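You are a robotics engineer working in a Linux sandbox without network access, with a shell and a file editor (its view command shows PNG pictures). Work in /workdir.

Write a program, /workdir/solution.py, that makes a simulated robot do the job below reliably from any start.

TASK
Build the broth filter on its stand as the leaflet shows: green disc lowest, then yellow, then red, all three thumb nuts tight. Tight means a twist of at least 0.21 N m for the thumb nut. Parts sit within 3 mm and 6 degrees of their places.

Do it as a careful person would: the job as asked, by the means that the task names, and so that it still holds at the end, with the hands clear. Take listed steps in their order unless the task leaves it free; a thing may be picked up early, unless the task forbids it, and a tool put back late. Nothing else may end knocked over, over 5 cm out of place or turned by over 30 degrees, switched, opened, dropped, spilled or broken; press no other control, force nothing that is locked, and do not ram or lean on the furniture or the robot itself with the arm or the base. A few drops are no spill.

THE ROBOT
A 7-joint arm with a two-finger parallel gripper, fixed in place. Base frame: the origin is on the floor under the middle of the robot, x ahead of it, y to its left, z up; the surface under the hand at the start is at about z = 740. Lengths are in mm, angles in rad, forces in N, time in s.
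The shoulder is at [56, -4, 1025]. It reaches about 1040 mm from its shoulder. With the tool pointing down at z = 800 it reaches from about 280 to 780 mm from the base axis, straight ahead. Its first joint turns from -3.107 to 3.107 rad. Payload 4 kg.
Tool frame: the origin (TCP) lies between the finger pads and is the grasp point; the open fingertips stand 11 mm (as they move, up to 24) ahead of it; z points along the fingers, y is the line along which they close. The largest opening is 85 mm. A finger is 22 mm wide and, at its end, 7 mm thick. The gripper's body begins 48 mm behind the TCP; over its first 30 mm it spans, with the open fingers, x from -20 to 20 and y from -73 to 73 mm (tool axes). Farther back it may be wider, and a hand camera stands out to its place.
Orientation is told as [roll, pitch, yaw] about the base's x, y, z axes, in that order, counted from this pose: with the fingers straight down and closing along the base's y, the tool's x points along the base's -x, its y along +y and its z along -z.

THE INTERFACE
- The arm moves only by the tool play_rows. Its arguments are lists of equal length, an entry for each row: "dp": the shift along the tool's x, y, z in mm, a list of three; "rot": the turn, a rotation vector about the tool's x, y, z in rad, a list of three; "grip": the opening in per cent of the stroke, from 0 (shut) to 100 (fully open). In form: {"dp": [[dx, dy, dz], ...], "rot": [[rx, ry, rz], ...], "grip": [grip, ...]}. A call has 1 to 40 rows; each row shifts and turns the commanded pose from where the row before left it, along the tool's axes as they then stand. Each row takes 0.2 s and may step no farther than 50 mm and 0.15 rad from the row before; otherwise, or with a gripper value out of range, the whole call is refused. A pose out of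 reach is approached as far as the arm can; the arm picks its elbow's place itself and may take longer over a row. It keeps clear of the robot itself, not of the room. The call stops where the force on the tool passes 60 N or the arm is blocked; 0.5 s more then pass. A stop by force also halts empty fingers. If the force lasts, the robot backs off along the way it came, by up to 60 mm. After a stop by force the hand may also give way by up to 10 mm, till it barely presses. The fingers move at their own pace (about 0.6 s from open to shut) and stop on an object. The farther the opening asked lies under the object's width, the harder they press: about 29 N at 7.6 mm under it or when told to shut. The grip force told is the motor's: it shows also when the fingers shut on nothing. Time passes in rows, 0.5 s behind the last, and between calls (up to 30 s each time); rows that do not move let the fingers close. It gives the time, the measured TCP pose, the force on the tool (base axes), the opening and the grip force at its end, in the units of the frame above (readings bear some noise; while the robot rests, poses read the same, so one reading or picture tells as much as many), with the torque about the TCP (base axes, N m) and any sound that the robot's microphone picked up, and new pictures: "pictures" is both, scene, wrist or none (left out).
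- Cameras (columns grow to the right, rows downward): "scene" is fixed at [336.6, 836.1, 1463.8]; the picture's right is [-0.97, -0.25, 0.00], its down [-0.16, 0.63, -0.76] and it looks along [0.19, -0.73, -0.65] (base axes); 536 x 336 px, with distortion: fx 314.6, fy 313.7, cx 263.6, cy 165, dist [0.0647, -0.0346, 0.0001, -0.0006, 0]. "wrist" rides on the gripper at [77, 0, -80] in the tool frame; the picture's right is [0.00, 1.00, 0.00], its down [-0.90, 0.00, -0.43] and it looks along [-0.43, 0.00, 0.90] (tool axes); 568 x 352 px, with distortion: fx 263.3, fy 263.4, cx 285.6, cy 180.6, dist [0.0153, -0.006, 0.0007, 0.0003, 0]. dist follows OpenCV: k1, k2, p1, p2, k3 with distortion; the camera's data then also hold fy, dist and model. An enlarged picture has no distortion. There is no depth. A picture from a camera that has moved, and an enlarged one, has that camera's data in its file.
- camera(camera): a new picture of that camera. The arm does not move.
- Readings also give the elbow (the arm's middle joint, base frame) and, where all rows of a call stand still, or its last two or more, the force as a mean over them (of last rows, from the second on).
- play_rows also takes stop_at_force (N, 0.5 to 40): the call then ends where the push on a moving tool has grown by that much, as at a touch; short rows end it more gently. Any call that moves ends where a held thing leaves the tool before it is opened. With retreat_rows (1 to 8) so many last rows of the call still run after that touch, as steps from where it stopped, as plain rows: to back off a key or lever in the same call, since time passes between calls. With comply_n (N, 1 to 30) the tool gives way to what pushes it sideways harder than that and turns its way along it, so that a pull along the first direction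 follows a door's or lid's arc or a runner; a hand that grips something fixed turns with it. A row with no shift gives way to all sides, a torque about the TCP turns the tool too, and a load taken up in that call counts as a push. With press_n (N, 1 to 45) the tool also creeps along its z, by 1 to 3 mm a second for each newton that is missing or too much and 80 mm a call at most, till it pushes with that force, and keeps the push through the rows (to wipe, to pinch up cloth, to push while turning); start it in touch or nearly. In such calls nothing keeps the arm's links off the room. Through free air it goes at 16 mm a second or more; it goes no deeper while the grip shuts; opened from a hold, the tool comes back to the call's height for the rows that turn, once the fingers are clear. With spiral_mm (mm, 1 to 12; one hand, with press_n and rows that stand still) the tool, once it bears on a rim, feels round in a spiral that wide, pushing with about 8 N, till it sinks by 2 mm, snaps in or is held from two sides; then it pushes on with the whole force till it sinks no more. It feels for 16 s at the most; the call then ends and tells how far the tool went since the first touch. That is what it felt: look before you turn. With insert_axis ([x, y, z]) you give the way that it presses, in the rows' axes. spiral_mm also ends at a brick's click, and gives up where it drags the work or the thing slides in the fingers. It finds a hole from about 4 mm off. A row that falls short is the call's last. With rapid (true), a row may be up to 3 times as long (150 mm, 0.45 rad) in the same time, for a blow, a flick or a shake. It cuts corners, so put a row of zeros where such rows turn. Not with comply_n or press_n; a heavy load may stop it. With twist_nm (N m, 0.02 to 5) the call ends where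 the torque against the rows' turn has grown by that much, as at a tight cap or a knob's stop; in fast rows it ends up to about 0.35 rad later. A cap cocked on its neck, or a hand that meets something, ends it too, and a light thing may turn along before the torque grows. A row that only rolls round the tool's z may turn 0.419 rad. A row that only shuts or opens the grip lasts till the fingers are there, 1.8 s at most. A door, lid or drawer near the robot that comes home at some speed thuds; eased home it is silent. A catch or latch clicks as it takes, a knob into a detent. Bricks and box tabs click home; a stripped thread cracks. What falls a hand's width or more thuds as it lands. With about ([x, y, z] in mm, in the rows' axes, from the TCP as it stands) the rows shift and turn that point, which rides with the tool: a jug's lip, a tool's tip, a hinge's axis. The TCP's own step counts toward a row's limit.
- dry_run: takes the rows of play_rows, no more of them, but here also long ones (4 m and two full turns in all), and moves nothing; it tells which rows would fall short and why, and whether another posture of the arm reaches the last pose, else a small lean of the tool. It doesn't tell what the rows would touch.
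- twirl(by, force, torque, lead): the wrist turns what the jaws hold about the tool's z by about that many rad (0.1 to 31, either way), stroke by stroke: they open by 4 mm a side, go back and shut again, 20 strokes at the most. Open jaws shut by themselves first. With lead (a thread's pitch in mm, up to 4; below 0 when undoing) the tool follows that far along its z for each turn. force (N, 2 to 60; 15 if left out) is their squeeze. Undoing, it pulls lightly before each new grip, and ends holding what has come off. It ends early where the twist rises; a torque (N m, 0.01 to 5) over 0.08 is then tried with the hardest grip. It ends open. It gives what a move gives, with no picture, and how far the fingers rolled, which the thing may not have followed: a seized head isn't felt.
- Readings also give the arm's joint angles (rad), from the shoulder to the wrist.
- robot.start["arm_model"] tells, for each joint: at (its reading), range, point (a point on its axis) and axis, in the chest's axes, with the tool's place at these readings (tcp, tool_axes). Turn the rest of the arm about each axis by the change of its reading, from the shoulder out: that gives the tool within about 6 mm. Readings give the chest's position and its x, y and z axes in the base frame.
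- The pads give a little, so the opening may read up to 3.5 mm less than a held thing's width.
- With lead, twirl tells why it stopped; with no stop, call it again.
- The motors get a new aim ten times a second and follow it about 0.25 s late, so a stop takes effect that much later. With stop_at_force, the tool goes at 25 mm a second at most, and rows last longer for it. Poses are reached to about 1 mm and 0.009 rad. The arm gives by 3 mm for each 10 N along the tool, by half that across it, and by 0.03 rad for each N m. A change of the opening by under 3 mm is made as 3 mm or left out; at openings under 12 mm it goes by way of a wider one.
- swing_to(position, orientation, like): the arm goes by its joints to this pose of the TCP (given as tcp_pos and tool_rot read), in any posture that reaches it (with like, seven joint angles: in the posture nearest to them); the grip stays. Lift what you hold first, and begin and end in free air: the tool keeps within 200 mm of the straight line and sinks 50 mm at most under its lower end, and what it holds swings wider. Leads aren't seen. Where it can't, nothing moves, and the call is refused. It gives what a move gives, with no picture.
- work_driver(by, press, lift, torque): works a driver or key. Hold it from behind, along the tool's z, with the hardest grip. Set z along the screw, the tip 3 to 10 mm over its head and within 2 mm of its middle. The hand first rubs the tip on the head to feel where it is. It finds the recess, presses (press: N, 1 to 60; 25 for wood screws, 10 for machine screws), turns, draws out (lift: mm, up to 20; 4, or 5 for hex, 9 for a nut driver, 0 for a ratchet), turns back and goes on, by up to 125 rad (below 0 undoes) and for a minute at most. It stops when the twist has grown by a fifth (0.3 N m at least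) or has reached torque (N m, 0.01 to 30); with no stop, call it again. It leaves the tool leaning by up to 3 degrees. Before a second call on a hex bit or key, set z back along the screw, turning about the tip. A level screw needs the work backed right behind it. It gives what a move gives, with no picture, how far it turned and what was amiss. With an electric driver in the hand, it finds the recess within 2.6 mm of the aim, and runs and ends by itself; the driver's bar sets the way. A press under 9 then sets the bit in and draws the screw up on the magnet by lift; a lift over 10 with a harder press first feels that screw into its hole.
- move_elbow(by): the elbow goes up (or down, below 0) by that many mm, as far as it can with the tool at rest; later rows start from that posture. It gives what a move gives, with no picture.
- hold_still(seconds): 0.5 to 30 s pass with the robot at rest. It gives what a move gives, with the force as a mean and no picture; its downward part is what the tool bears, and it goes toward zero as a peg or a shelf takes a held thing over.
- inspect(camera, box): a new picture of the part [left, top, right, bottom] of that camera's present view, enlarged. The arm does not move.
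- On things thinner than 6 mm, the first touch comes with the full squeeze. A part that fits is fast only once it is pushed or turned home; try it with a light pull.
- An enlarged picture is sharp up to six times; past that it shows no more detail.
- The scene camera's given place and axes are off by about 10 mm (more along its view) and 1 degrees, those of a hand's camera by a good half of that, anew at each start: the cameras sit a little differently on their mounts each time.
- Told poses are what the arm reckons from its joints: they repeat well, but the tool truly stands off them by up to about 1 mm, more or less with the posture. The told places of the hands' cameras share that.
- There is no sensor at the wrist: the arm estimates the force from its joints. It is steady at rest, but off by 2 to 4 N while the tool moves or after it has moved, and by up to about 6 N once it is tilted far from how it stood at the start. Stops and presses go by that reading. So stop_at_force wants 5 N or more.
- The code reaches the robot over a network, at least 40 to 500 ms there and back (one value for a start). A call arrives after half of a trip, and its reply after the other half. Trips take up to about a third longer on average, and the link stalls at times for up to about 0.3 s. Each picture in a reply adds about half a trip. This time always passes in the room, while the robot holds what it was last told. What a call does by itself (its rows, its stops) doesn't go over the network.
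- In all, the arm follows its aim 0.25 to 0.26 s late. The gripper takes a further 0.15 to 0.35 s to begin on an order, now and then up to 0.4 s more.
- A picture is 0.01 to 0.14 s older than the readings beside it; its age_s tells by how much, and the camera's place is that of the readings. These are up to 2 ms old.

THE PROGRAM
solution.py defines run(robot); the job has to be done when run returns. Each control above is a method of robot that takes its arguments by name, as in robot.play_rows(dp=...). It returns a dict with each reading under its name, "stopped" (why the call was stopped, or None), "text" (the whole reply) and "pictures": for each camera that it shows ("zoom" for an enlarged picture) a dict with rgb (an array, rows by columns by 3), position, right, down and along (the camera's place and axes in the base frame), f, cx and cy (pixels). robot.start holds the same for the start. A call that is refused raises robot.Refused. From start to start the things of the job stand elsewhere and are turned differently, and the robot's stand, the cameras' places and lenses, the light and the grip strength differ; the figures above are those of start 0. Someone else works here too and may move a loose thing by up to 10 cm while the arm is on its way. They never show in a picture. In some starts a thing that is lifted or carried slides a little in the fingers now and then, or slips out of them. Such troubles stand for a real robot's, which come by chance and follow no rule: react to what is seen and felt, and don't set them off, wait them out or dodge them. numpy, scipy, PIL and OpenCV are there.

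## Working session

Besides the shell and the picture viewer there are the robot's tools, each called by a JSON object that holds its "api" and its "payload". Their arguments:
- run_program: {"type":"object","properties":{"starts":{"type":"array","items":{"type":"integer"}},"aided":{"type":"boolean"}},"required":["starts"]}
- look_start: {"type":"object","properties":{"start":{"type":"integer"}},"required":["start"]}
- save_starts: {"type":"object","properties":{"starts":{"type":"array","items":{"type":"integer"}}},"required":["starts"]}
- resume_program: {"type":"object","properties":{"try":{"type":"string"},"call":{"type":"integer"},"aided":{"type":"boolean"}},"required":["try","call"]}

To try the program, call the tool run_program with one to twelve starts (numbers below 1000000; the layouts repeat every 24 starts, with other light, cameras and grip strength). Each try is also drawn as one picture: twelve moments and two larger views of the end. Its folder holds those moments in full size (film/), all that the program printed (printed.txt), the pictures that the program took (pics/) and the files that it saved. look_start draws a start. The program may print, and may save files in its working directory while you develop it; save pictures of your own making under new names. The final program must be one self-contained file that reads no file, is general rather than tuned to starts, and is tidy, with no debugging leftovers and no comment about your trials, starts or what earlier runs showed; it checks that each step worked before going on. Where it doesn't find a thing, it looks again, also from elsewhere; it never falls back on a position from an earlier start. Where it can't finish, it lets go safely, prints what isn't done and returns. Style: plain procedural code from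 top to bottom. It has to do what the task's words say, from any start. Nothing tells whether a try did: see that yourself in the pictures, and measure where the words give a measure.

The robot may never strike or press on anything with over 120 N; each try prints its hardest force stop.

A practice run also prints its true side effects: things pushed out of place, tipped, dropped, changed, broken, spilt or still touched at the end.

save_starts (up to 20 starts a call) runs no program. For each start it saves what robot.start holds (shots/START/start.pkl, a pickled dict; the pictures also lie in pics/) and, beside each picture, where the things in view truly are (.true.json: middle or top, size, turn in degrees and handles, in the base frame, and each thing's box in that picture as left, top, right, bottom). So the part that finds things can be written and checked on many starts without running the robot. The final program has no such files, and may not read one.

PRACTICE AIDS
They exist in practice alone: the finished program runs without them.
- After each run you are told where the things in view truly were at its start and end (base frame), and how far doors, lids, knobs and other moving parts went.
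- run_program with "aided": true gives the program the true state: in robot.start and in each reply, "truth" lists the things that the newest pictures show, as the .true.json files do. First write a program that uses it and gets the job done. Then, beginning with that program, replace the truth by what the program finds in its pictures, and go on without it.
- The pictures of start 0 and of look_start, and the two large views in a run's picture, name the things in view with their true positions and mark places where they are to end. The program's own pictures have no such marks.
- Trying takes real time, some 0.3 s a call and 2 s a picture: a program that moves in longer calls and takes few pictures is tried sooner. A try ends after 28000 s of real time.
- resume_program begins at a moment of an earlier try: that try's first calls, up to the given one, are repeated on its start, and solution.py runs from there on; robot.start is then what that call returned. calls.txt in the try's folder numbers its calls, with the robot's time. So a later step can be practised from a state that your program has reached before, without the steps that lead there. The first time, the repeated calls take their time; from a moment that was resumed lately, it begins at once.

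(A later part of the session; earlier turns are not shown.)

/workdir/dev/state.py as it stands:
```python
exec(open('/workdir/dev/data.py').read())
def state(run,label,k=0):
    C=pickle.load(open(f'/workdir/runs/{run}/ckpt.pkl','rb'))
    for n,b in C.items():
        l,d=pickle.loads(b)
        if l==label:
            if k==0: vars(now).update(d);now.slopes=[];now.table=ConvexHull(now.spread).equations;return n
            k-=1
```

```bash
cd /workdir && cat src/h_skills.py
```

```text
# ---------------------------------------------------------------- picking and placing


def sight(thing, reach):
    """Measures a loose thing anew, and which way up it lies. Tells whether it is still about where it was."""
    kind, view = thing.kind, look_at(thing.kind, thing.pose, reach + 3)
    guesses = [thing.pose] if kind in SYMMETRIC else [thing.pose, flipped(kind, thing.pose)]
    poses = [fit_standing([view], kind, guess, reach)[0] for guess in guesses]
    scores = [edge_score(view, kind, pose) - handicap for pose, handicap in zip(poses, (0, 0.05))]
    if max(scores) > 0.33:
        thing.pose = poses[np.argmax(scores)]
    return max(scores) > 0.33


def check_hold():
    """Raises Trouble where the fingers no longer hold the thing."""
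    thing, width = now.held, now.grip.width
    if not max(1.0, width - 5.5) < now.gap < width + 5:
        now.held, thing.pose = None, now.pose @ now.in_hand
        forget(thing)
        raise Trouble(f"the {thing.kind} is not in the fingers")


def pinch_frame(kind, pose):
    """Where the fingers pinch a held part: y is the line along which they close, z lies nearest to the part's axis."""
    across = now.pose[:3, 1]
    up = unit(pose[:3, 2] - (pose[:3, 2] @ across) * across)
    frame = shift(apply(pose, Z * GRIPS[kind].waist))
    frame[:3, :3] = np.array([np.cross(across, up), across, up]).T
    return frame


def is_between_pads(kind, pose):
    """Whether a part at a pose would have the place at which it is pinched between the pads."""
    line = np.vstack([circle(GRIPS[kind].offset, height, 72) for height in np.linspace(0, SHAPES[kind].height, 20)])
    x, y, z = apply(inverse(now.pose) @ pose, line).T
    return np.any((np.abs(x) < 13) & (np.abs(y) < 5) & (z < tip_reach(now.gap) + 1.5))


def fit_held(view, kind, pose, turning, handicap):
    """Draws a held part's pose onto a picture's edges as it can slide, or also turn, in the fingers, with a score."""
    if kind in EARED and turning:
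        trials = np.array([pose @ turn(Z * spin) for spin in np.arange(-0.2, 0.2, 0.008)])
        pose = trials[edge_scores(view, kind, pose, trials, 0.6).argmax()]
    freedom = np.r_[2, 0.7, 1, turning * np.array([0.04 if kind == "ring" else 0.01, 0.06, 0.06 * (kind in EARED)])]
    for _ in range(2):
        pose, quality = fit([view], kind, pose, freedom, pinch_frame(kind, pose))
    score = edge_score(view, kind, pose) + certainty(view, kind, pose) / 2 + (quality - 0.45) / 3
    return Record(pose=pose, score=score * is_between_pads(kind, pose) - handicap)


def turned_far(view, kind, pose):
    """Poses that a held part may have after it has turned in the fingers by much."""
    frame, guesses = pinch_frame(kind, pose), []
    ticks = np.linspace(-1, 1, 15) * min(22, size_of(kind))
    shifts = np.array([shift(a * frame[:3, 0] + (b - ticks[-1] / 2) * Z) for a in ticks for b in ticks])
    for angle in np.linspace(-1, 1, 15) * min(1.5, 36 / size_of(kind)):
        turned_pose = frame @ turn(Y * angle) @ inverse(frame) @ pose
        scores = edge_scores(view, kind, turned_pose, shifts @ turned_pose, 0.09 * ticks[-1])
        guesses.append((scores.max(), shifts[scores.argmax()] @ turned_pose))
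    spreads = [0.1 * ticks[-1], 1.5 if GRIPS[kind].offset else 0.3, 0.1 * ticks[-1], 0.06 * bool(GRIPS[kind].offset), 0.08, 0]
    return [home_in([view], kind, guess, frame, spreads)[0] for _, guess in sorted(guesses, key=lambda one: -one[0])[:5]]


def measure_hold(view=None):
    """Measures how the held thing lies in the fingers, and tells whether that can be seen.

    A slide or a turn in them is believed only where it fits clearly better.
    """
    check_hold()
    if now.grip is BY_EAR:
        return False
    kind, pose = now.held.kind, now.pose @ now.in_hand
    view = view or look_at(kind, pose, 12)
    pose = fit([view], kind, pose, [0.1, 1, 0.1, 0, 0, 0], now.pose)[0]
    frame = pinch_frame(kind, pose)
    slid = best_shift(view, kind, pose, 9, (frame[:3, 0] * (0.4 if kind == "sleeve" else 1), frame[:3, 2]))
    fits = [fit_held(view, kind, pose, False, 0), fit_held(view, kind, slid, False, 0.03)]
    if kind != "sleeve":
        guesses = (pose, slid, home_in([view], kind, pose, frame, [3, 0.3, 3, 0.08 * (kind == "ring"), 0.15, 0])[0])
        fits += [fit_held(view, kind, guess, True, 0.03 if kind in EARED else 0.07) for guess in guesses]
    best = max(fits, key=lambda one: one.score)
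    for _ in range(2):
        if best.score < (0.5 if kind == "sleeve" else 0.6):
            view = look_at(kind, best.pose, min(35, 1.5 * size_of(kind)))
            reach = min(20, size_of(kind) / 2)
            slid = best_shift(view, kind, shift(-Z * reach) @ pose, reach, (frame[:3, 0] * 0.2, Z))
            fits += [fit_held(view, kind, slid, False, 0.06)]
            fits += [fit_held(view, kind, guess, True, 0.12) for guess in turned_far(view, kind, best.pose)]
            best = max(fits, key=lambda one: one.score)
    if best.score > 0.4:
        now.in_hand = inverse(now.pose) @ best.pose
    return best.score > 0.4


def drag_clear(thing):
    """Draws a thing that cannot be taken where it lies away from what is next to it, with the fingertips on top."""
    tool, way = clearing_drag(thing)
    now.opening = 0.0
    travel(shift(Z * 40) @ tool)
    move(shift(Z * 12) @ tool)
    feel_to(shift(-Z * 6) @ tool, 7)
    play([now.aim] * 2 + [shift(way * far) @ now.aim for far in range(3, 31, 3)],
         press_n=8, insert_axis=(-now.pose[2, :3]).tolist())
    now.aim, thing.pose = now.pose, shift(18 * way) @ thing.pose
    forget(thing)
    rise(40)


def pick(thing, seat):
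    """Takes a thing if it can be taken. Tells whether it is held in a way that serves to seat it."""
    kind, hold = thing.kind, GRIPS[thing.kind]
    grasp, serves = choose_grasp(thing, seat) if tilt_of(thing.pose) < 0.01 else (None, False)
    if grasp is None:
        if not study(thing):
            dismiss(thing)
            raise Trouble(f"what looked like the {kind} is none")
        if tilt_of(thing.pose) < 0.25:
            grasp, serves = choose_grasp(thing, seat)
        else:
            grasp, hold = righting_grasp(thing)
    if grasp is None:
        thing.tried.append(np.eye(4))
        drag_clear(thing)
        return False
    if tilt_of(thing.pose) < 0.25:
        now.opening, back = hold.opening, Z * (SHAPES[kind].height - hold.tip + 8)
    else:
        now.opening, back = hold.snug, -(thing.pose @ grasp)[:3, 2] * (30 if size_of(kind) < 30 or hold.offset else 50)
    thing.tried.append(grasp)
    near, up = shift(back) @ thing.pose @ grasp, thing.pose[:3, 2]
    over = raised(near, near[2, 3] + 32)
    travel(near if over is None else over)
    for reach in (min(20, 3 + 0.5 * size_of(kind)), 3):
        if not sight(thing, reach):
            forget(thing)
            raise Trouble(f"the {kind} is not where it was")
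        if thing.pose[:3, 2] @ up < 0:
            return False
        if reach > 3:
            move(shift(back) @ thing.pose @ grasp)
    if feel_to(thing.pose @ grasp, 9) and not is_near(now.pose, thing.pose @ grasp, 2):
        move(shift(back) @ now.aim)
        raise Trouble(f"the fingers met something beside the {kind}")
    set_gap(0)
    now.held, now.grip = thing, hold
    now.in_hand = inverse(now.pose) @ thing.pose
    now.in_hand[1, 3] = inverse(grasp)[1, 3]
    check_hold()
    if kind == "sleeve" and abs(thing.pose[2, 3] - TABLE - BLOCK_TOP) < 4:
        now.things.append(loose("peg", thing.pose))
    rise(35, 15.0)
    return measure_hold() and serves and tilt_of(now.pose @ now.in_hand) < 0.3


def let_go():
    """Opens the fingers where the held thing now rests, and draws the hand up."""
    thing, hold, now.held = now.held, now.grip, None
    thing.pose, thing.tried = now.pose @ now.in_hand, []
    set_gap(min(hold.opening, hold.width + 13))
    rise(SHAPES[thing.kind].height - hold.tip + 25, 25.0)


def set_down():
    """Puts the held thing on a free place of the table, upright if the hold allows."""
    thing = now.held
    for place in free_places(thing):
        with suppress(NoWay):
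            travel(shift(Z * 40) @ putting_down(place))
            break
    else:
        raise Trouble(f"the {thing.kind} cannot be put down")
    seen = measure_hold()
    move(shift(Z * 30) @ putting_down(place))
    feel_to(shift(-Z * 0.5) @ putting_down(place), 7, 5.0)
    let_go()
    if not seen or tilt_of(thing.pose) > (0.17 if thing.kind == "sleeve" else 0.5):
        forget(thing)
    thing.pose = shift([*middle_of(thing.kind, thing.pose)[:2], TABLE]) @ turn(Z * heading_of(thing.pose))


def stack():
    """The parts that sit on the stand's axis, from the top down."""
    return sorted((t for t in now.things if t.seat is not None and apart(t.seat, np.eye(4)) < 5),
                  key=lambda t: -t.seat[2, 3])


def locate(view, kind, pose):
    """Where a view shows a standing part near a pose, or None."""
    for reach in (5, 14):
        found = fit([view], kind, best_shift(view, kind, pose, reach), [2, 2, 0, 0, 0, 0.01 * (kind in EARED)])[0]
        if edge_score(view, kind, found) > (0.33 if kind in ("rods", "funnel") else 0.4):
            return found
    return None


def sight_seat(kind):
    """Measures anew the held thing and the stand. Returns by how much the top of the stack is off the stand's axis."""
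    if kind in ON_RODS:
        mark, local, shown = "rods", np.eye(4), np.vstack([np.array(RODS) + Z * h for h in (ROD_TOP, ROD_TOP - 25)])
    elif kind == "beaker":
        mark, local, shown = "stand", np.eye(4), circle(60, PLATE_TOP, 12)
    else:
        mark, local = stack()[0].kind, stack()[0].seat
        shown = apply(local, circle(52, SHAPES[mark].height, 12))
    held = apply(now.pose @ now.in_hand, SHAPES[kind].cloud)
    view = close_up(np.vstack([apply(now.stand.pose, shown), held]), 9)
    if not measure_hold(view) or tilt_of(now.pose @ now.in_hand) > 0.25:
        back_off()
        set_down()
        raise Trouble(f"the {kind} had shifted in the fingers")
    view.covers = covers()
    top = base = locate(view, mark, now.stand.pose @ local)
    if kind in STACKED:
        funnel = things_of("funnel")[0]
        seen = locate(look_at("funnel", funnel.pose, 6), "funnel", funnel.pose)
        base = top if seen is None else seen @ inverse(funnel.seat) @ local
    if base is not None:
        set_stand(base @ inverse(local))
    elif not now.stand_checked:
        raise Trouble("the stand is not as it was")
    return np.zeros(3) if top is None else top[:3, 3] - base[:3, 3]


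def bring_near():
    """Carries the held thing low to a clear place by the stand, far from the table's edges, to lift it there."""
    others = [apply(t.pose, SHAPES[t.kind].cloud) for t in now.things
              if t.kind in GRIPS and t.seat is None and t is not now.held]
    others = np.vstack(others + [now.stand.pose[:3, 3] + Z * 35])
    height = others[:, 2].max() + 25 - (np.vstack([load_points(), hand_corners(now.gap)]) @ now.pose[2, :3]).min()
    places = np.vstack([circle(radius, 0, 24) for radius in (190, 230)]) + now.stand.pose[:3, 3]
    cost = (np.maximum(0, 170 + beyond(now.table, places))
            + 0.5 * np.maximum(0, 60 - cKDTree(others[:, :2]).query(places[:, :2])[0])
            + 0.5 * np.linalg.norm((places - now.pose[:3, 3])[:, :2], axis=1))
    for place in places[np.argsort(cost)[:8]] if max(height, now.pose[2, 3]) < CRUISING - 15 else ():
        pose = turn(Z * (azimuth_of(place) - azimuth_of(now.pose[:3, 3]))) @ now.aim
        pose[:3, 3] = [*place[:2], height]
        if apart(pose, now.pose) < 40:
            return
        if posture(pose) is not None and clearance(pose, now.gap, obstacles(), posture(pose), load_points()) > 22:
            way = way_between(now.aim, pose, height)
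            if way and max(step[2, 3] for step in way) < height + 50:
                return travel(pose, height)


def seat_held(seat):
    """Brings the held thing over its seat and lowers it till it rests there. Returns the seat as it is turned."""
    kind, entry, aside = now.held.kind, entry_height(now.held.kind, seat), np.zeros(3)
    cost, seat = best_seating(kind, seat, now.in_hand, obstacles())
    if cost == np.inf:
        raise Trouble(f"the {kind} cannot be seated as it is held")

    def over(height):
        return shift(aside + Z * height) @ now.stand.pose @ seat @ inverse(now.in_hand)

    def height():
        return now.pose[2, 3] - over(0)[2, 3]

    bring_near()
    travel(over(entry + 25))
    for _ in range(3):
        aside = sight_seat(kind)
        if is_near(now.aim, over(entry + 25), 3):
            break
        move(over(entry + 25))
    move(over(entry + 12))
    move(over(entry + 4))
    feel_to(over(entry - (7.5 if kind == "nut" else 9)), 12 if kind == "nut" else 8, 3.0)
    if height() > entry - 2.8:
        play([now.aim] * 2, press_n=8, spiral_mm=5, insert_axis=(-now.pose[2, :3]).tolist())
        now.aim = now.pose
        if height() < entry - 2.8:
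            found = (over(0)[:3, 3] - now.pose[:3, 3]) * [1, 1, 0]
            now.in_hand = inverse(now.pose) @ shift(found) @ now.pose @ now.in_hand
    if height() < entry - 2.8 and kind != "nut" and height() > 0.5:
        feel_to(over(-3), 13, 5.0)
    if height() > {"nut": entry - 2.8, "washer": 7}.get(kind, 3):
        raise Trouble(f"the {kind} did not go down to its seat")
    if kind in STACKED:
        # The stack has play: draw it onto the axis, and ease off so that the opening fingers do not drag it.
        move(shift(-aside) @ over(height() + 1.2), 2.0)
    return seat


def sits(kind, seat):
    """The pose in which a look shows a part on its seat, or None. Those of the stack must show clearly."""
    place, reach = now.stand.pose @ seat, 7 if kind in STACKED else 2
    view = look_at(kind, place, 6 + reach)
    pose = fit([view], kind, best_shift(view, kind, place, reach), [2, 2, 1, 0.03, 0.03, 0])[0]
    least = {"sleeve": 0.27, "washer": 0.27, "funnel": 0.38, "hopper": 0.38}.get(kind, 0.54)
    error = middle_of(kind, pose) - middle_of(kind, place)
    if (edge_score(view, kind, pose) > least and tilt_of(pose) < 0.04 + 1 / size_of(kind)
            and np.linalg.norm(error[:2]) < reach + 1 and abs(error[2]) < 2.5
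            and (kind != "washer" or colour_at(view, apply(pose, circle(8.5, 8, 24)))[0] == "grey")):
        return pose
    return None


def check_seated(thing, from_here=False):
    """Tells whether a part is seen on its seat, from one of several sides, and forgets it if not.

    A part of the stack that is off the stand's axis is noted as loose, so that it is set in once more.
    """
    poses = outlooks(middle_of(thing.kind, thing.pose), (260, 300, 220), 3)
    for _ in chain([now.pose] * from_here, visits(poses)):
        pose = sits(thing.kind, thing.seat)
        if pose is not None:
            if thing.kind in STACKED and apart(pose, thing.pose) > 2.2 and now.reseatings < 4:
                now.reseatings += 1
                thing.seat, thing.pose = None, shift(pose[:3, 3] - thing.pose[:3, 3]) @ thing.pose
            return True
    forget(thing)
    return False


def back_off():
    """Goes straight up till the hand and its load are over the things near them."""
    points = obstacles()
    near = points[np.linalg.norm(points[:, :2] - now.pose[:2, 3], axis=1) < 110, 2]
    hand = hand_corners(now.gap) if now.held is None else np.vstack([hand_corners(now.gap), load_points()])
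    if now.held is None and now.opening == 0:
        set_gap(now.gap + 8)
    rise(max(20, near.max(initial=TABLE + 40) + 20 - apply(now.pose, hand)[:, 2].min()))
```

```bash
cd /workdir && cat src/g_grasp.py && cat dev/t_side.py dev/e13.py
```

```text
# ---------------------------------------------------------------- choosing grasps

def grip(width, opening, tip, waist, offset=0.0, roll=0.0, pitch=0.0):
    """How a part is taken: the heights on it of the fingertips and of the pinch, and for a wall its radius."""
    return Record(width=width, opening=opening, snug=opening if offset else min(opening, width + 9),
                  tip=tip, waist=waist, offset=offset, roll=roll, pitch=pitch)


GRIPS = {"sleeve": grip(18, 40, 50, 60, pitch=-0.7), "beaker": grip(64, 82, 60, 60), "funnel": grip(72, 85, 13, 19),
         "green": grip(72, 85, 12, 15), "yellow": grip(72, 85, 12, 15), "red": grip(72, 85, 12, 15),
         "ring": grip(6.5, 22, 11.6, 13, offset=38.2), "hopper": grip(5, 22, 37, 46, offset=35.1, roll=0.245),
         "washer": grip(22, 33, 0.5, 4), "nut": grip(28, 40, 6.5, 10.5)}
BY_EAR, EAR_HEIGHTS = grip(23, 38, 0, 0), {"funnel": 5.5, "hopper": 16.5}
SWIVEL = 0.83
ON_RODS = {"sleeve": 0.0, "washer": 0.0, "nut": 0.0, "funnel": 0.0, "hopper": 11.0}


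def grasp_of(kind, side, lean):
    """The tool's pose in a part's frame, with the camera toward the part's x and the pads centred on the part."""
    hold = GRIPS[kind]
    pitch = hold.pitch + lean
    slope, bite = abs(np.tan(pitch)) + 1e-6, min(15, 0.6 * (SHAPES[kind].height - hold.tip))
    from_corner = (min(bite / slope, 22 / np.cos(pitch) - bite * slope) - bite * slope) / 2
    tip = [np.sign(pitch) * (11 * np.cos(pitch) - from_corner), side * hold.offset, hold.tip + 11 * abs(np.sin(pitch))]
    return shift(tip) @ turn(-X * side * hold.roll) @ hand_axes(0, pitch) @ shift(-Z * tip_reach(hold.width))


def hand_cost(poses, gap, points):
    """How ill the hand fits at some poses: out of reach, near things, or out toward a wall."""
    cost = 0.0
    for pose in poses:
        q = posture(pose, 265)
        if q is None or apply(pose, hand_corners(gap))[:, 2].min() < TABLE:
            return np.inf
        room = clearance(pose, gap, points, q)
        if room < 1.5:
            return np.inf
        cost = max(cost, max(0, 18 - room) ** 2 / 25 + max(0, overhang(pose, gap) - 25) ** 2 / 70
                   + 0.15 * q[6] ** 2 + 0.5 * q[4] ** 2 + 20 * max(0, 0.45 - q[3]))
    return cost


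def entry_height(kind, seat):
    """How far over its seat a part begins to bear on the rods or on what lies under it."""
    return ROD_TOP - ON_RODS[kind] - seat[2, 3] if kind in ON_RODS else 6.0 if kind == "beaker" else 7.5


def wrench_heading(seat):
    """The hand's heading at a nut's rod that keeps both fingers as far from the hopper as can be."""
    heading = heading_of(now.stand.pose) + np.arctan2(seat[1, 3], seat[0, 3])
    return heading if np.cos(heading - azimuth_of((now.stand.pose @ seat)[:3, 3])) > 0 else heading + np.pi


def best_seating(kind, seat, in_hand, points):
    """The cost of seating a part that is held so, and the seat turned as suits the hand best."""
    spins = np.radians(np.arange(0, 360, 120 if kind in EARED else 10))
    entry, options = entry_height(kind, seat), []
    heights = (0, entry / 2, entry + 25)
    if kind == "nut":
        spins = [wrench_heading(seat) + SWIVEL - heading_of(now.stand.pose @ seat @ inverse(in_hand))]
        heights = (entry, entry + 25)
    for spin in spins:
        pose = now.stand.pose @ seat @ turn(Z * spin) @ inverse(in_hand)
        way = [shift(Z * up) @ pose for up in heights]
        options.append((hand_cost(way, GRIPS[kind].opening, points), seat @ turn(Z * spin)))
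    return min(options, key=lambda option: option[0])


def choose_grasp(thing, seat):
    """The best tool pose in an upright thing's frame, or None, and whether it serves to seat the thing as well."""
    kind, points, picks = thing.kind, obstacles([thing]), []
    for lean in (0, 0.14, -0.14, 0.28, -0.28, 0.45, -0.45, 0.62, -0.62):
        for side in (1, -1) if GRIPS[kind].offset else (1,):
            for spin in range(0, 360, 10):
                grasp = turn(Z * np.radians(spin)) @ grasp_of(kind, side, lean)
                way = [thing.pose @ grasp, shift(Z * 45) @ thing.pose @ grasp]
                cost = hand_cost(way, GRIPS[kind].opening, points) + 14 * abs(lean)
                cost += sum(8 for tried in thing.tried if is_near(grasp, tried, 40))
                if cost < np.inf:
                    picks.append((cost, grasp, (lean, side, spin % 120 if kind in EARED else 0)))
    if not picks:
        return None, False
    picks.sort(key=lambda pick: pick[0])
    best, seatings = (picks[0][0] + 14, picks[0][1], False), {}
    for cost, grasp, hold in picks:
        if cost < best[0] and abs(hold[0]) <= (0 if kind == "nut" else 0.3):
            if hold not in seatings:
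                seatings[hold] = best_seating(kind, seat, inverse(grasp), points)[0]
            if cost + seatings[hold] < best[0]:
                best = (cost + seatings[hold], grasp, True)
    return best[1:]


def body_pinches(thing):
    """Ways to pinch a tilted thing where it is pinched when upright, as (cost, tool's pose, thing's pose, grip)."""
    kind, hold, over = thing.kind, GRIPS[thing.kind], tilt_of(thing.pose) > 2.8
    poses = [thing.pose] + [flipped(kind, thing.pose)] * int(kind in SYMMETRIC and tilt_of(thing.pose) > 1.2)
    waists = [SHAPES[kind].height - hold.waist if over and hold.waist > 30 else hold.waist] + [74] * (kind == "sleeve")
    for pose, waist in product(poses, waists):
        axis = pose[:3, 2]
        for heading in np.arctan2(axis[1], axis[0]) + np.arange(0, 2 * np.pi, np.pi / 8 if over else np.pi):
            for pitch, side in product(np.arange(-1.05, 1.1, 0.15), (1, -1) if hold.offset else (0,)):
                axes = shift(apply(pose, Z * waist)) @ hand_axes(heading, pitch)
                lean = np.arccos(np.clip(-axes[:3, 2] @ axis, -1, 1))
                for depth, aside in product((8, 5, 2.5, 1, -0.5), (0, 4, -4, 7, -7)):
                    cost = (6 * pitch ** 2 + 6 * min(lean, 1) ** 2 + 25 * max(0, lean - 0.8) + 50 / (depth + 2) ** 2
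                            + aside ** 2 / 16 + 0.2 * (waist - waists[0]))
                    yield cost, axes @ shift([aside, side * hold.offset, depth - tip_reach(hold.width)]), pose, hold


def ear_pinches(thing):
    """Ways to pinch a tilted thing by an ear, from which it will hang, in the same form."""
    for rod, lean, side, depth in product(RODS, np.arange(0, 3.3, 0.1), (1, -1), (9, 6, 3.5)):
        axes = hand_axes(np.arctan2(-side * rod[1], -side * rod[0]), side * lean)
        tool = thing.pose @ shift(rod + Z * EAR_HEIGHTS[thing.kind]) @ axes @ shift(Z * (depth - tip_reach(BY_EAR.width)))
        slant = np.pi - tilt_of(tool)
        if slant < 1.15:
            cost = 12 + 6 * slant ** 2 + 5 * lean + 60 * max(0, lean - 2) + 80 / depth ** 2 + 20 * abs(tool[2, 1])
            yield cost, tool, thing.pose, BY_EAR


def righting_grasp(thing):
    """The best tool pose, in the frame of a thing that does not stand upright, for setting it upright, or None.

    The grip that goes with it comes second.
    """
    own, points, picks = apply(thing.pose, SHAPES[thing.kind].cloud), obstacles([thing]), []
    if thing.kind in EARED:
        picks += ear_pinches(thing)
    if thing.kind not in EARED or tilt_of(thing.pose) < 0.9:
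        picks += body_pinches(thing)
    best = (np.inf, None, thing.pose, None)
    for cost, tool, pose, hold in sorted(picks, key=lambda pick: pick[0]):
        way = [tool @ shift(-Z * back) for back in (0, 12, 30)]
        if cost < best[0] and min(clearance(step, hold.snug, own) for step in way) > 1:
            cost += hand_cost(way, hold.snug, points) + sum(8 for tried in thing.tried if is_near(pose @ tried, tool, 20))
            best = min(best, (cost, tool, pose, hold), key=lambda pick: pick[0])
    _, tool, thing.pose, hold = best
    return None if tool is None else inverse(thing.pose) @ tool, hold


def clearing_drag(thing):
    """The tool's pose with the shut fingertips on top of a thing, and the way that draws it to where there is more room."""
    own, points, options = apply(thing.pose, SHAPES[thing.kind].cloud), obstacles([thing]), []
    in_the_way = cKDTree(points[points[:, 2] > max(TABLE, own[:, 2].min()) + 5, :2])
    way = max(circle(1, 0, 16), key=lambda way: np.sqrt(np.minimum(in_the_way.query((own + 18 * way)[:, :2])[0], 35)).mean())
    for share, heading, pitch in product((0.5, 0.3, 0.7, 0.15, 0.85), np.arange(16) * np.pi / 8, (0, 0.25, -0.25, 0.5, -0.5)):
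        spot = np.r_[apply(thing.pose, Z * share * SHAPES[thing.kind].height)[:2], own[:, 2].max()]
        axes = hand_axes(heading, pitch)
        tool = shift(spot) @ axes @ shift([8 * np.sign(pitch), 0, -tip_reach(0)])
        cost = hand_cost([shift(Z * 40) @ tool, tool, shift(15 * way) @ tool, shift(30 * way) @ tool], 0, points)
        options.append((cost + 10 * abs(pitch) + 8 * abs(share - 0.5) - 2 * abs(axes[:3, 0] @ way), tool))
    cost, tool = min(options, key=lambda option: option[0])
    if cost == np.inf:
        raise Trouble(f"the {thing.kind} cannot be reached as it lies")
    return tool, way


def putting_down(place):
    """The tool's pose that puts the held thing on a place of the table, as nearly upright as the hand allows."""
    kind, points, options = now.held.kind, obstacles(), []
    others = cKDTree(points)
    for spin in np.radians(np.arange(0, 360, 15)):
        upright = turn(Z * spin) @ inverse(now.in_hand)
        lean = np.pi - tilt_of(upright)
        for allowed in {min(lean, most) for most in (0.6, 0.8, 0.95, 1.1, 1.25, 1.4)}:
            pose = turn(unit(np.cross(upright[:3, 2], -Z)) * (lean - allowed)) @ upright
            part = pose @ now.in_hand
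            pose = rested(kind, shift(place[:3, 3] - middle_of(kind, part)) @ part, TABLE) @ inverse(now.in_hand)
            corners = np.vstack([hand_corners(now.grip.width), hand_corners(now.grip.opening)])
            drop = max(0, TABLE + 0.5 - apply(pose, corners)[:, 2].min())
            pose = shift(Z * drop) @ pose
            cost = hand_cost([pose, shift(Z * 45) @ pose], now.grip.opening, points)
            cost += 8 * allowed ** 2 + 60 * max(0, lean - allowed - 0.9) if now.grip is BY_EAR else 60 * (lean - allowed)
            cost += 3 * max(0, 15 - others.query(apply(pose, load_points())[::3], distance_upper_bound=15)[0].min())
            options.append((cost + drop + np.linalg.norm(turn_between(now.aim, pose)), pose))
    cost, pose = min(options, key=lambda option: option[0])
    if cost == np.inf:
        raise NoWay(f"the {kind} cannot be put down")
    return pose


def free_places(thing):
    """Poses on the table, among the places where the parts lay, that are clear and easy to reach, best first."""
    here, stand, radius = now.pose[:2, 3], now.stand.pose[:2, 3], min(50, SHAPES[thing.kind].radius)
    grid = np.stack(np.meshgrid(np.arange(-600, 800, 15.0), np.arange(-800, 800, 15.0)), -1).reshape(-1, 2)
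    grid = grid[beyond(now.table, grid) < -radius - 20]
    room = cKDTree(obstacles([thing])[:, :2]).query(grid)[0] - radius
    tall = cKDTree(apply(now.stand.pose, RODS)[:, :2]).query(grid)[0]
    span = np.linalg.norm(grid - now.shoulder[:2], axis=1)
    cost = (3 * np.maximum(0, 70 - room) + 20 * np.maximum(0, 15 - room) + np.maximum(0, 170 - tall)
            + np.maximum(0, np.abs(span - 510) - 70) + 0.05 * np.linalg.norm(grid - here, axis=1)
            + 1.2 * np.clip(-unit(grid - stand) @ (here - stand), 0, 150))
    for _ in range(5):
        best = grid[cost.argmin()]
        cost[np.linalg.norm(grid - best, axis=1) < 60] = np.inf
        yield shift([*best, TABLE])
exec(open('/workdir/dev/state.py').read())
import time
LOG,FITS=load('/workdir/runs/039_start9');state('039_start9',12);now.doubt=1.5
now.things=[t for t in now.things if t.kind!='hopper'];ims=[]
for m,name,kw,rep,pics in LOG:
    if 'tcp_pos' in rep: note(rep)
    if name=='camera' and 320<m<420:
        v=mkview(rep,pics['wrist']);T=[u for u in truth_of(rep) if 'hopper' in u['name']]
        if not T: continue
        c=np.array(T[0]['centre']);P=proposals(v,'hopper');d=[np.linalg.norm((p-c)[:2]).round() for p in P]
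        if not d or min(d)>70: continue
        now.table_tone=np.median(np.log(v.rgb[::4,::4].reshape(-1,3)+6.0),axis=0);i=int(np.argmin(d));t0=time.time();pose,s=match(v,'hopper',P[i],6+0.6*size_of('hopper'))
        print(m,c,T[0]['tilt'],np.array(d),middle_of('hopper',pose).round(),round(np.degrees(tilt_of(pose))),'c%.2f e%.2f'%(s,edge_score(v,'hopper',pose)),'%.1fs'%(time.time()-t0))
        u=project(v,c);im=cv2.resize(v.rgb[...,::-1],None,fx=2.5,fy=2.5,interpolation=cv2.INTER_CUBIC)
        for q in project(v,apply(pose,edges_of('hopper',pose,v)[0])): cv2.circle(im,tuple(np.round((q+.5)*2.5).astype(int).tolist()),1,(0,0,255),-1)
        ims.append(cv2.getRectSubPix(im,(300,300),tuple((u*2.5).tolist())))
cv2.imwrite('/tmp/m.png',np.vstack([np.hstack(ims[:5]),np.hstack(ims[5:10])]))
# drop experiment: take a part, carry it toward its seat, drop it, recover; several times
import glob,os
_print=print
def print(*a):
    _print(f'#{now.robot.n}',*a);DETAIL.append('!! '+' '.join(map(str,a)))
_match=match
def match(view,kind,point,reach):
    p,s=_match(view,kind,point,reach);MATCH.append((now.robot.n,kind,point,p,s));return p,s
MATCH=[]
_confirm=confirm
def confirm(thing):
    ok=_confirm(thing);FITS.append((now.robot.n,'conf',thing.kind,thing.pose,ok));DETAIL.append(f'   conf {thing.kind} {middle_of(thing.kind,thing.pose).round().tolist()} tilt {np.degrees(tilt_of(thing.pose)):.0f} {ok}');return ok
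_study=study
def study(thing):
    ok=_study(thing);m=middle_of(thing.kind,thing.pose);DETAIL.append(f'   study {thing.kind} {m.round(1).tolist()} tilt {np.degrees(tilt_of(thing.pose)):.0f} {ok} true {tr(NAME.get(thing.kind,thing.kind),m)}');return ok

KINDS=['hopper','funnel'];ROUNDS=3;LOWEST=130
def lies(kind):
    return [(t['centre'],t['tilt']) for t in now.robot.last or [] if NAME.get(kind,kind) in t['name']]
def get(kind,seat):
    failed=False;m=0
    while True:
        try:
            if failed: failed=False;recover(kind,seat,m)
            if now.held is not None and now.held.kind!=kind: set_down()
            if now.held is None: take(kind,seat)
            return True
        except Trouble as e:
            print(kind,e);failed=True;m+=5 if isinstance(e,NotFound) else 1
            if m>4: return False
def experiment(robot):
    rng=np.random.default_rng(int(abs(robot.start['tcp_pos'][0])*10))
    begin(robot);prepare()
    try:
        for kind in KINDS:
            seat=dict(steps())[kind];n0=None
            for k in range(ROUNDS+1):
                checkpoint(f'{kind}{k}')
                if n0 is not None:
                    try: recover(kind,seat,1)
                    except Trouble as e: print('recover',e)
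                    DETAIL.append(f'   lies {lies(kind)}')
                ok=get(kind,seat)
                if n0 is not None: print('RESULT',kind,'ok' if ok else 'FAIL',robot.n-n0,'calls')
                if not ok: break
                if k==ROUNDS: set_down();break
                try:
                    c,s=best_seating(kind,seat,now.in_hand,obstacles());bring_near()
                    rows=paced(way_to(now.stand.pose@shift(Z*(entry_height(kind,s)+25))@s@inverse(now.in_hand),CRUISING),42.0)
                    ok=[i for i,p in enumerate(rows) if apart(p@now.in_hand,now.stand.pose)>120 and p[2,3]>740+LOWEST] or [0]
                    i=ok[int(rng.random()*len(ok))];print(f'DROP {kind} at {rows[i][:3,3].round().tolist()}')
                    rows=rows[:i+2];play(rows,[0.0]*min(i,len(rows))+[min(85,GRIPS[kind].width+12)]*(len(rows)-min(i,len(rows))))
                    thing=now.held;now.held=None;thing.pose=now.pose@now.in_hand;forget(thing)
                except Trouble as e: DETAIL.append(str(e))
                n0=robot.n
            if now.held is not None: set_down()
            back_off()
    except Trouble as e: print('STOPPED',e)
    finally: pickle.dump(MATCH,open('match.pkl','wb'))
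```

```bash
cd /workdir && cat dev/hook.py dev/seg.py dev/pics.py; tail -30 runs/045_start52/printed.txt
```

```text
# ================= DEV HOOKS
import pickle, time, traceback
LOG=[]
class Spy:
    def __init__(s,r): s.r=r; s.start=r.start; s.Refused=r.Refused; s.n=0; s.truth={}; s.t=0; s.last=None; s.rec('start',{},r.start)
    def rec(s,name,kw,rep):
        pics={}
        for c,p in (rep.get('pictures') or {}).items():
            p=dict(p);p['jpg']=cv2.imencode('.jpg',np.asarray(p.pop('rgb')),[1,97,cv2.IMWRITE_JPEG_SAMPLING_FACTOR,cv2.IMWRITE_JPEG_SAMPLING_FACTOR_444])[1];pics[c]=p
        LOG.append((s.n,name,kw,{k:v for k,v in rep.items() if k!='pictures'},pics))
        s.t=rep.get('time_s',s.t)
        t=rep.get('truth')
        if t is not None: s.last=t['things'] if isinstance(t,dict) else t
    def __getattr__(s,name):
        def f(**kw):
            try: rep=getattr(s.r,name)(**kw)
            except s.Refused as e:
                DETAIL.append('   REFUSED '+name+str(e)[:300]);raise
            s.n+=1;s.rec(name,kw,rep)
            if name not in('inspect','camera') and (VERBOSE or rep.get('stopped')):
                ex={k:v for k,v in kw.items() if k not in('dp','rot','grip','position','orientation','like')}
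                extra=[l for l in rep['text'].split('\n') if l.split(':')[0] not in('time_s','tcp_pos','tool_rot','contact_force','wrist_torque','finger_gap','grasp_force','joint angles','elbow','chest position','chest axes','joints allow a turn about the tool\'s z of')]
                DETAIL.append(f"   #{s.n} t{rep.get('time_s')} {name} n{len(kw.get('dp',[]))} {ex or ''} p{rep.get('tcp_pos')} F{rep.get('contact_force')} g{rep.get('finger_gap')} q3={rep['joint angles'][2]} "+' | '.join(extra))
            return rep
        return f
VERBOSE=True
def truth(name,near=None):
    L=[t for t in now.robot.last or [] if name in t['name']]
    if near is not None: L=sorted(L,key=lambda t:np.linalg.norm(np.array(t['centre'])-near))[:1]
    return [(t['centre'],t['yaw'],t['tilt']) for t in L]
def overlay(view,kind,pose,name):
    im=cv2.resize(view.rgb[...,::-1],None,fx=2,fy=2,interpolation=cv2.INTER_CUBIC)
    im=(255*(im/255.)**0.7).astype('u1')
    P,_=edges_of(kind,pose,view)
    if len(P):
        for u in project(view,apply(pose,P)): cv2.circle(im,tuple(np.round(u*2+.5).astype(int).tolist()),1,(0,0,255) if kind!='red' else (0,255,0),-1)
    cv2.imwrite(name,im,[1,88])
FITS=[];DETAIL=[]
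_fit=fit
def fit(views,kind,pose,freedom,frame=None,mount_freedom=None):
    out,q=_fit(views,kind,pose,freedom,frame,mount_freedom)
    n=now.robot.n
    FITS.append((n,kind,pose,out,q,now.mount.copy()))
    if FITPRINT: DETAIL.append(f"   fit#{n} {kind} q{q:.2f} e{edge_scores(views[0],kind,out,out[None],0.35)[0]:.2f} at {out[:3,3].round(1).tolist()} moved {(out[:3,3]-pose[:3,3]).round(1).tolist()} turn {np.degrees(turn_between(pose,out)).round(1).tolist()}")
    return out,q
FITPRINT=True
_run=globals().get('run')
def run(robot):
    t0=time.process_time()
    try: (globals().get('experiment') or _run)(Spy(robot))
    except Exception as e: print(repr(e),[f'{f.name}:{f.lineno}' for f in traceback.extract_tb(e.__traceback__)])
    print('cpu',round(time.process_time()-t0),'calls',len(LOG))
    open('detail.txt','w').write('\n'.join(DETAIL))
    pickle.dump((LOG,FITS),open('log.pkl','wb'))
CKPT={}
def checkpoint(label):
    CKPT[now.robot.n]=pickle.dumps((label,{k:v for k,v in vars(now).items() if k not in('robot','slopes')}))
    DETAIL.append(f'== {label} call {now.robot.n} t {now.robot.t}');open('detail.txt','w').write('\n'.join(DETAIL))
    pickle.dump(CKPT,open('ckpt.pkl','wb'))
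def restore(robot,run,n):
    import glob
    label,d=pickle.loads(pickle.load(open(f'/workdir/runs/{run}/ckpt.pkl','rb'))[n])
    vars(now).update(d);now.slopes=[];now.robot=robot;robot.n=n;note(robot.start);now.opening=vars(now).get('opening',vars(now).get('grip',100)*.85);return label
def tr(name,near):
    L=[t for t in now.robot.last or [] if name in t['name']]
    L=sorted(L,key=lambda t:np.linalg.norm(np.array(t['centre'])-near))[:1]
    return [(t['centre'],t['foot_top_z'],t['tilt']) for t in L]
NAME=dict(green='fine',yellow='medium',red='coarse')
# python dev/seg.py RUN a b : calls a..b with only the last fit of each kind per picture
import sys,re
run,a,b=sys.argv[1],int(sys.argv[2]),int(sys.argv[3]);n=0;out=[]
for l in open(f'/workdir/runs/{run}/detail.txt'):
    m=re.match(r'\s+(?:fit)?#(\d+)',l)
    if m: n=int(m.group(1))
    if a<=n<=b:
        l=re.sub(r"'insert_axis': \[.*?\]","",l.strip()).replace('play_rows ','').replace("stop_at_force","saf")
        l=re.sub(r'stopped in row (\d+): (.{28}).*',r'STOP r\1 \2',l);l=re.sub(r' mean force.*| stops so far.*| turn \[-?0.0, -?0.0, -?0.0\]','',l)
        if l.startswith('fit') and out and out[-1].split()[:2]==l.split()[:2]:
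            if len(sys.argv)>4 or float(l.split()[3][1:])+float(l.split()[2][1:])/2<float(out[-1].split()[3][1:])+float(out[-1].split()[2][1:])/2-0.01: continue
            out.pop()
        out.append(l[:190])
print('\n'.join(out))
# python dev/pics.py cols scale RUNdir:n[:kinds] ... : picture at or before call n, with the last fits drawn
exec(open('/workdir/dev/data.py').read())
cols=int(sys.argv[1]);sc=float(sys.argv[2]);ims=[];cache={}
for a in sys.argv[3:]:
    a=a.split(':');run=a[0] if '_' in a[0] else run.split('_')[0]+'_start'+a[0] if a[0] else run;n=int(a[1])
    if run not in cache: cache={run:load('/workdir/runs/'+run)}
    LOG,FITS=cache[run];v=None
    for m,name,kw,rep,pics in LOG:
        if 'tcp_pos' in rep: note(rep)
        if pics and m<=n: last=(m,rep,pics,now.pose,now.gap)
    m,rep,pics,now.pose,now.gap=last
    v=mkview(rep,list(pics.values())[-1]);k=sc*min(568/v.rgb.shape[1],352/v.rgb.shape[0]);im=cv2.resize(v.rgb[...,::-1],None,fx=k,fy=k,interpolation=cv2.INTER_AREA);im=(255*(im/255.)**0.7).astype('u1')
    for kind in {f[1] for f in FITS if f[0]==m and f[1]!='conf'}:
        f=[f for f in FITS if f[1]==kind and f[0]==m][-1];now.mount=f[5]
        P,_=edges_of(kind,f[3],v)
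        for u in project(v,apply(f[3],P))[::2]: cv2.circle(im,tuple(np.round((u+.5)*k-.5).astype(int).tolist()),0 if sc<.9 else 1,(0,0,255) if kind!='red' else (0,255,0),-1)
    cv2.putText(im,run.split('start')[1]+':'+str(m),(5,16),0,.5,(0,255,255),1)
    c=np.zeros((int(352*sc)+1,int(568*sc)+1,3),'u1');c[:im.shape[0],:im.shape[1]]=im[:c.shape[0],:c.shape[1]];ims.append(c)
while len(ims)%cols: ims.append(ims[0]*0)
cv2.imwrite('/tmp/m.png',np.vstack([np.hstack(ims[i:i+cols]) for i in range(0,len(ims),cols)]))
#80 DROP hopper at [509.0, 273.0, 1139.0]
#100 hopper the hopper is not where it was
#122 hopper the hopper is not where it was
#165 RESULT hopper ok 84 calls
#165 DROP hopper at [494.0, 326.0, 1027.0]
#268 RESULT hopper ok 102 calls
#268 DROP hopper at [543.0, 308.0, 1104.0]
#385 RESULT hopper ok 116 calls
#401 DROP funnel at [508.0, 211.0, 1095.0]
#510 RESULT funnel ok 108 calls
#510 DROP funnel at [505.0, 128.0, 1056.0]
#535 RESULT funnel ok 24 calls
#535 DROP funnel at [475.0, 157.0, 1090.0]
#700 funnel no funnel was found
#700 RESULT funnel FAIL 164 calls
#701 cpu 404 calls 702
```

```bash
cd /workdir && python dev/seg.py 045_start52 535 620 | grep -v '^fit' | cut -c1-170 | head -90
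```

```text
!! RESULT funnel ok 24 calls
!! DROP funnel at [475.0, 157.0, 1090.0]
#536 t1271.4 n10  p[453.2, 189.0, 1090.4] F[2.2, -0.6, -1.8] g84.0 q3=-0.613 heard: thud
the funnel is not in the fingers
== funnel3 call 536 t 1271.4
#537 t1272.2 n1  p[453.6, 188.5, 1110.6] F[1.0, 1.6, -0.6] g84.0 q3=-0.611
#538 t1274.6 swing_to n0  p[453.1, 188.9, 1110.6] F[2.1, -0.3, -0.3] g84.0 q3=-0.026
#539 t1278.0 n14  p[375.2, 279.8, 1130.1] F[1.7, 1.4, 0.3] g84.0 q3=0.175
#541 t1282.2 n18  p[330.0, 228.9, 1120.1] F[1.7, -2.8, -1.2] g84.0 q3=0.134
#543 t1284.5 n8  p[376.3, 256.4, 1130.7] F[1.4, -2.8, -1.3] g84.0 q3=0.286
#545 t1287.5 n12  p[389.2, 264.0, 1130.9] F[1.4, -0.5, -1.0] g84.0 q3=0.127
#547 t1297.3 n36  p[451.2, 164.9, 1103.6] F[0.0, 1.9, -1.3] g84.0 q3=1.119
#549 t1301.1 swing_to n0  p[451.1, 164.8, 1102.8] F[2.0, -0.8, -1.3] g84.0 q3=0.024
#550 t1301.8 n1  p[451.1, 164.9, 1102.7] F[2.0, -0.8, -1.4] g84.0 q3=0.024
#553 t1306.5 n10  p[643.2, 113.1, 1075.2] F[2.8, 0.0, -0.9] g84.0 q3=-0.129
conf funnel [634.0, 118.0, 759.0] tilt 169 True
#555 t1309.8 n12  p[640.2, 136.8, 895.1] F[2.9, 0.5, -0.5] g84.0 q3=0.148
#557 t1314.1 n18  p[613.8, 114.0, 896.1] F[-0.4, -0.4, -0.8] g84.0 q3=-0.421
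#559 t1316.1 swing_to n0  p[614.3, 114.2, 895.2] F[1.3, 1.0, -0.2] g84.0 q3=-0.007
#560 t1320.7 n20  p[672.3, 74.0, 883.9] F[1.9, -0.6, 1.0] g84.0 q3=-0.52
study funnel [633.9, 117.6, 759.0] tilt 170 True true [([637.0, 137.0, 757.0], [725.0, 789.0], 169)]
lies [([637.0, 137.0, 757.0], 169)]
#562 t1329.9 swing_to n0  p[672.6, 74.4, 884.0] F[1.9, -1.4, -0.9] g84.0 q3=-0.014
#563 t1337.6 n36  p[640.2, 136.6, 894.2] F[1.4, -1.0, 0.4] g84.0 q3=0.871
#565 t1340.9 swing_to n0  p[640.1, 136.6, 894.6] F[0.9, -1.5, -0.7] g84.0 q3=-0.024
#566 t1345.2 n18  p[615.0, 113.1, 894.8] F[1.5, -1.0, 0.6] g84.0 q3=-0.602
#568 t1347.6 swing_to n0  p[614.5, 113.1, 894.7] F[-0.2, -1.7, -1.1] g84.0 q3=-0.005
#569 t1351.8 n18  p[672.6, 73.5, 883.6] F[3.0, -0.2, -2.5] g84.0 q3=-0.567
study funnel [633.9, 117.5, 759.1] tilt 169 True true [([637.0, 137.0, 757.0], [725.0, 789.0], 169)]
#571 t1360.9 swing_to n0  p[672.5, 73.8, 883.7] F[1.3, -1.0, -2.2] g84.0 q3=-0.019
#572 t1362.2 n4  p[687.7, 64.1, 874.7] F[0.8, 0.8, -1.5] g31.4 q3=0.031
#574 t1363.8 n3  p[707.1, 65.9, 842.8] F[-0.3, -3.2, -1.0] g31.4 q3=0.03
#576 t1366.9 n11 {'saf': 9} p[696.4, 72.2, 794.4] F[3.0, 0.4, -0.3] g31.4 q3=0.021
#577 t1368.1 n1  p[696.4, 72.2, 794.6] F[2.8, 0.2, 0.3] g22.9 q3=0.021
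#578 t1369.4 n4  p[696.3, 72.6, 829.9] F[1.4, -0.3, -1.8] g22.9 q3=0.017
#579 t1375.1 n20  p[499.6, 103.4, 912.2] F[-0.7, 3.5, -0.1] g22.9 q3=0.653
#580 t1376.1 n1  p[499.7, 103.1, 901.8] F[0.3, 2.6, -1.4] g22.9 q3=0.646
#581 t1378.5 n8 {'saf': 7} p[499.4, 102.6, 871.9] F[-0.3, 2.7, -1.3] g22.9 q3=0.63
#582 t1379.6 n1  p[499.5, 102.6, 870.8] F[-0.3, 2.9, -1.4] g35.9 q3=0.63
#583 t1381.0 n4  p[499.1, 102.9, 922.8] F[-0.6, 2.2, -0.7] g35.9 q3=0.661
#584 t1384.7 n15  p[520.2, 165.2, 935.1] F[0.4, 2.0, -1.4] g35.9 q3=1.122
#585 t1388.2 swing_to n0  p[520.5, 165.0, 935.0] F[0.4, 1.4, -1.3] g35.9 q3=0.031
#586 t1391.9 n12  p[536.2, 217.9, 949.1] F[2.0, 1.3, -2.6] g35.9 q3=0.325
#591 t1401.4 n19  p[425.5, 80.2, 1035.0] F[1.4, -1.7, -1.9] g35.9 q3=-0.122
#597 t1411.9 n18  p[489.5, 106.5, 1043.8] F[-0.1, -0.5, -1.1] g35.9 q3=-0.29
#605 t1426.1 n20  p[425.7, -0.3, 1034.7] F[0.5, -1.4, -2.8] g35.9 q3=-0.049
#612 t1436.6 n7  p[511.1, 206.3, 1043.5] F[2.1, -0.1, -1.7] g35.9 q3=-0.243
#620 t1451.6 n21  p[337.2, 63.9, 1035.0] F[0.6, 0.8, -0.7] g35.9 q3=0.218
```

```bash
cd /workdir && python dev/pics.py 3 0.7 045_start52:560 :575 :587 :592 :598 :606 && ls runs/045_start52 runs/045_start52/film | head -40
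```

```text
runs/045_start52:
calls.txt
ckpt.pkl
detail.txt
film
film.png
log.pkl
match.pkl
pics
printed.txt
solution.py

runs/045_start52/film:
00_0s.png
01_66s.png
02_118s.png
03_184s.png
04_260s.png
05_370s.png
06_529s.png
07_741s.png
08_974s.png
09_1210s.png
10_1417s.png
11_1586s.png
```

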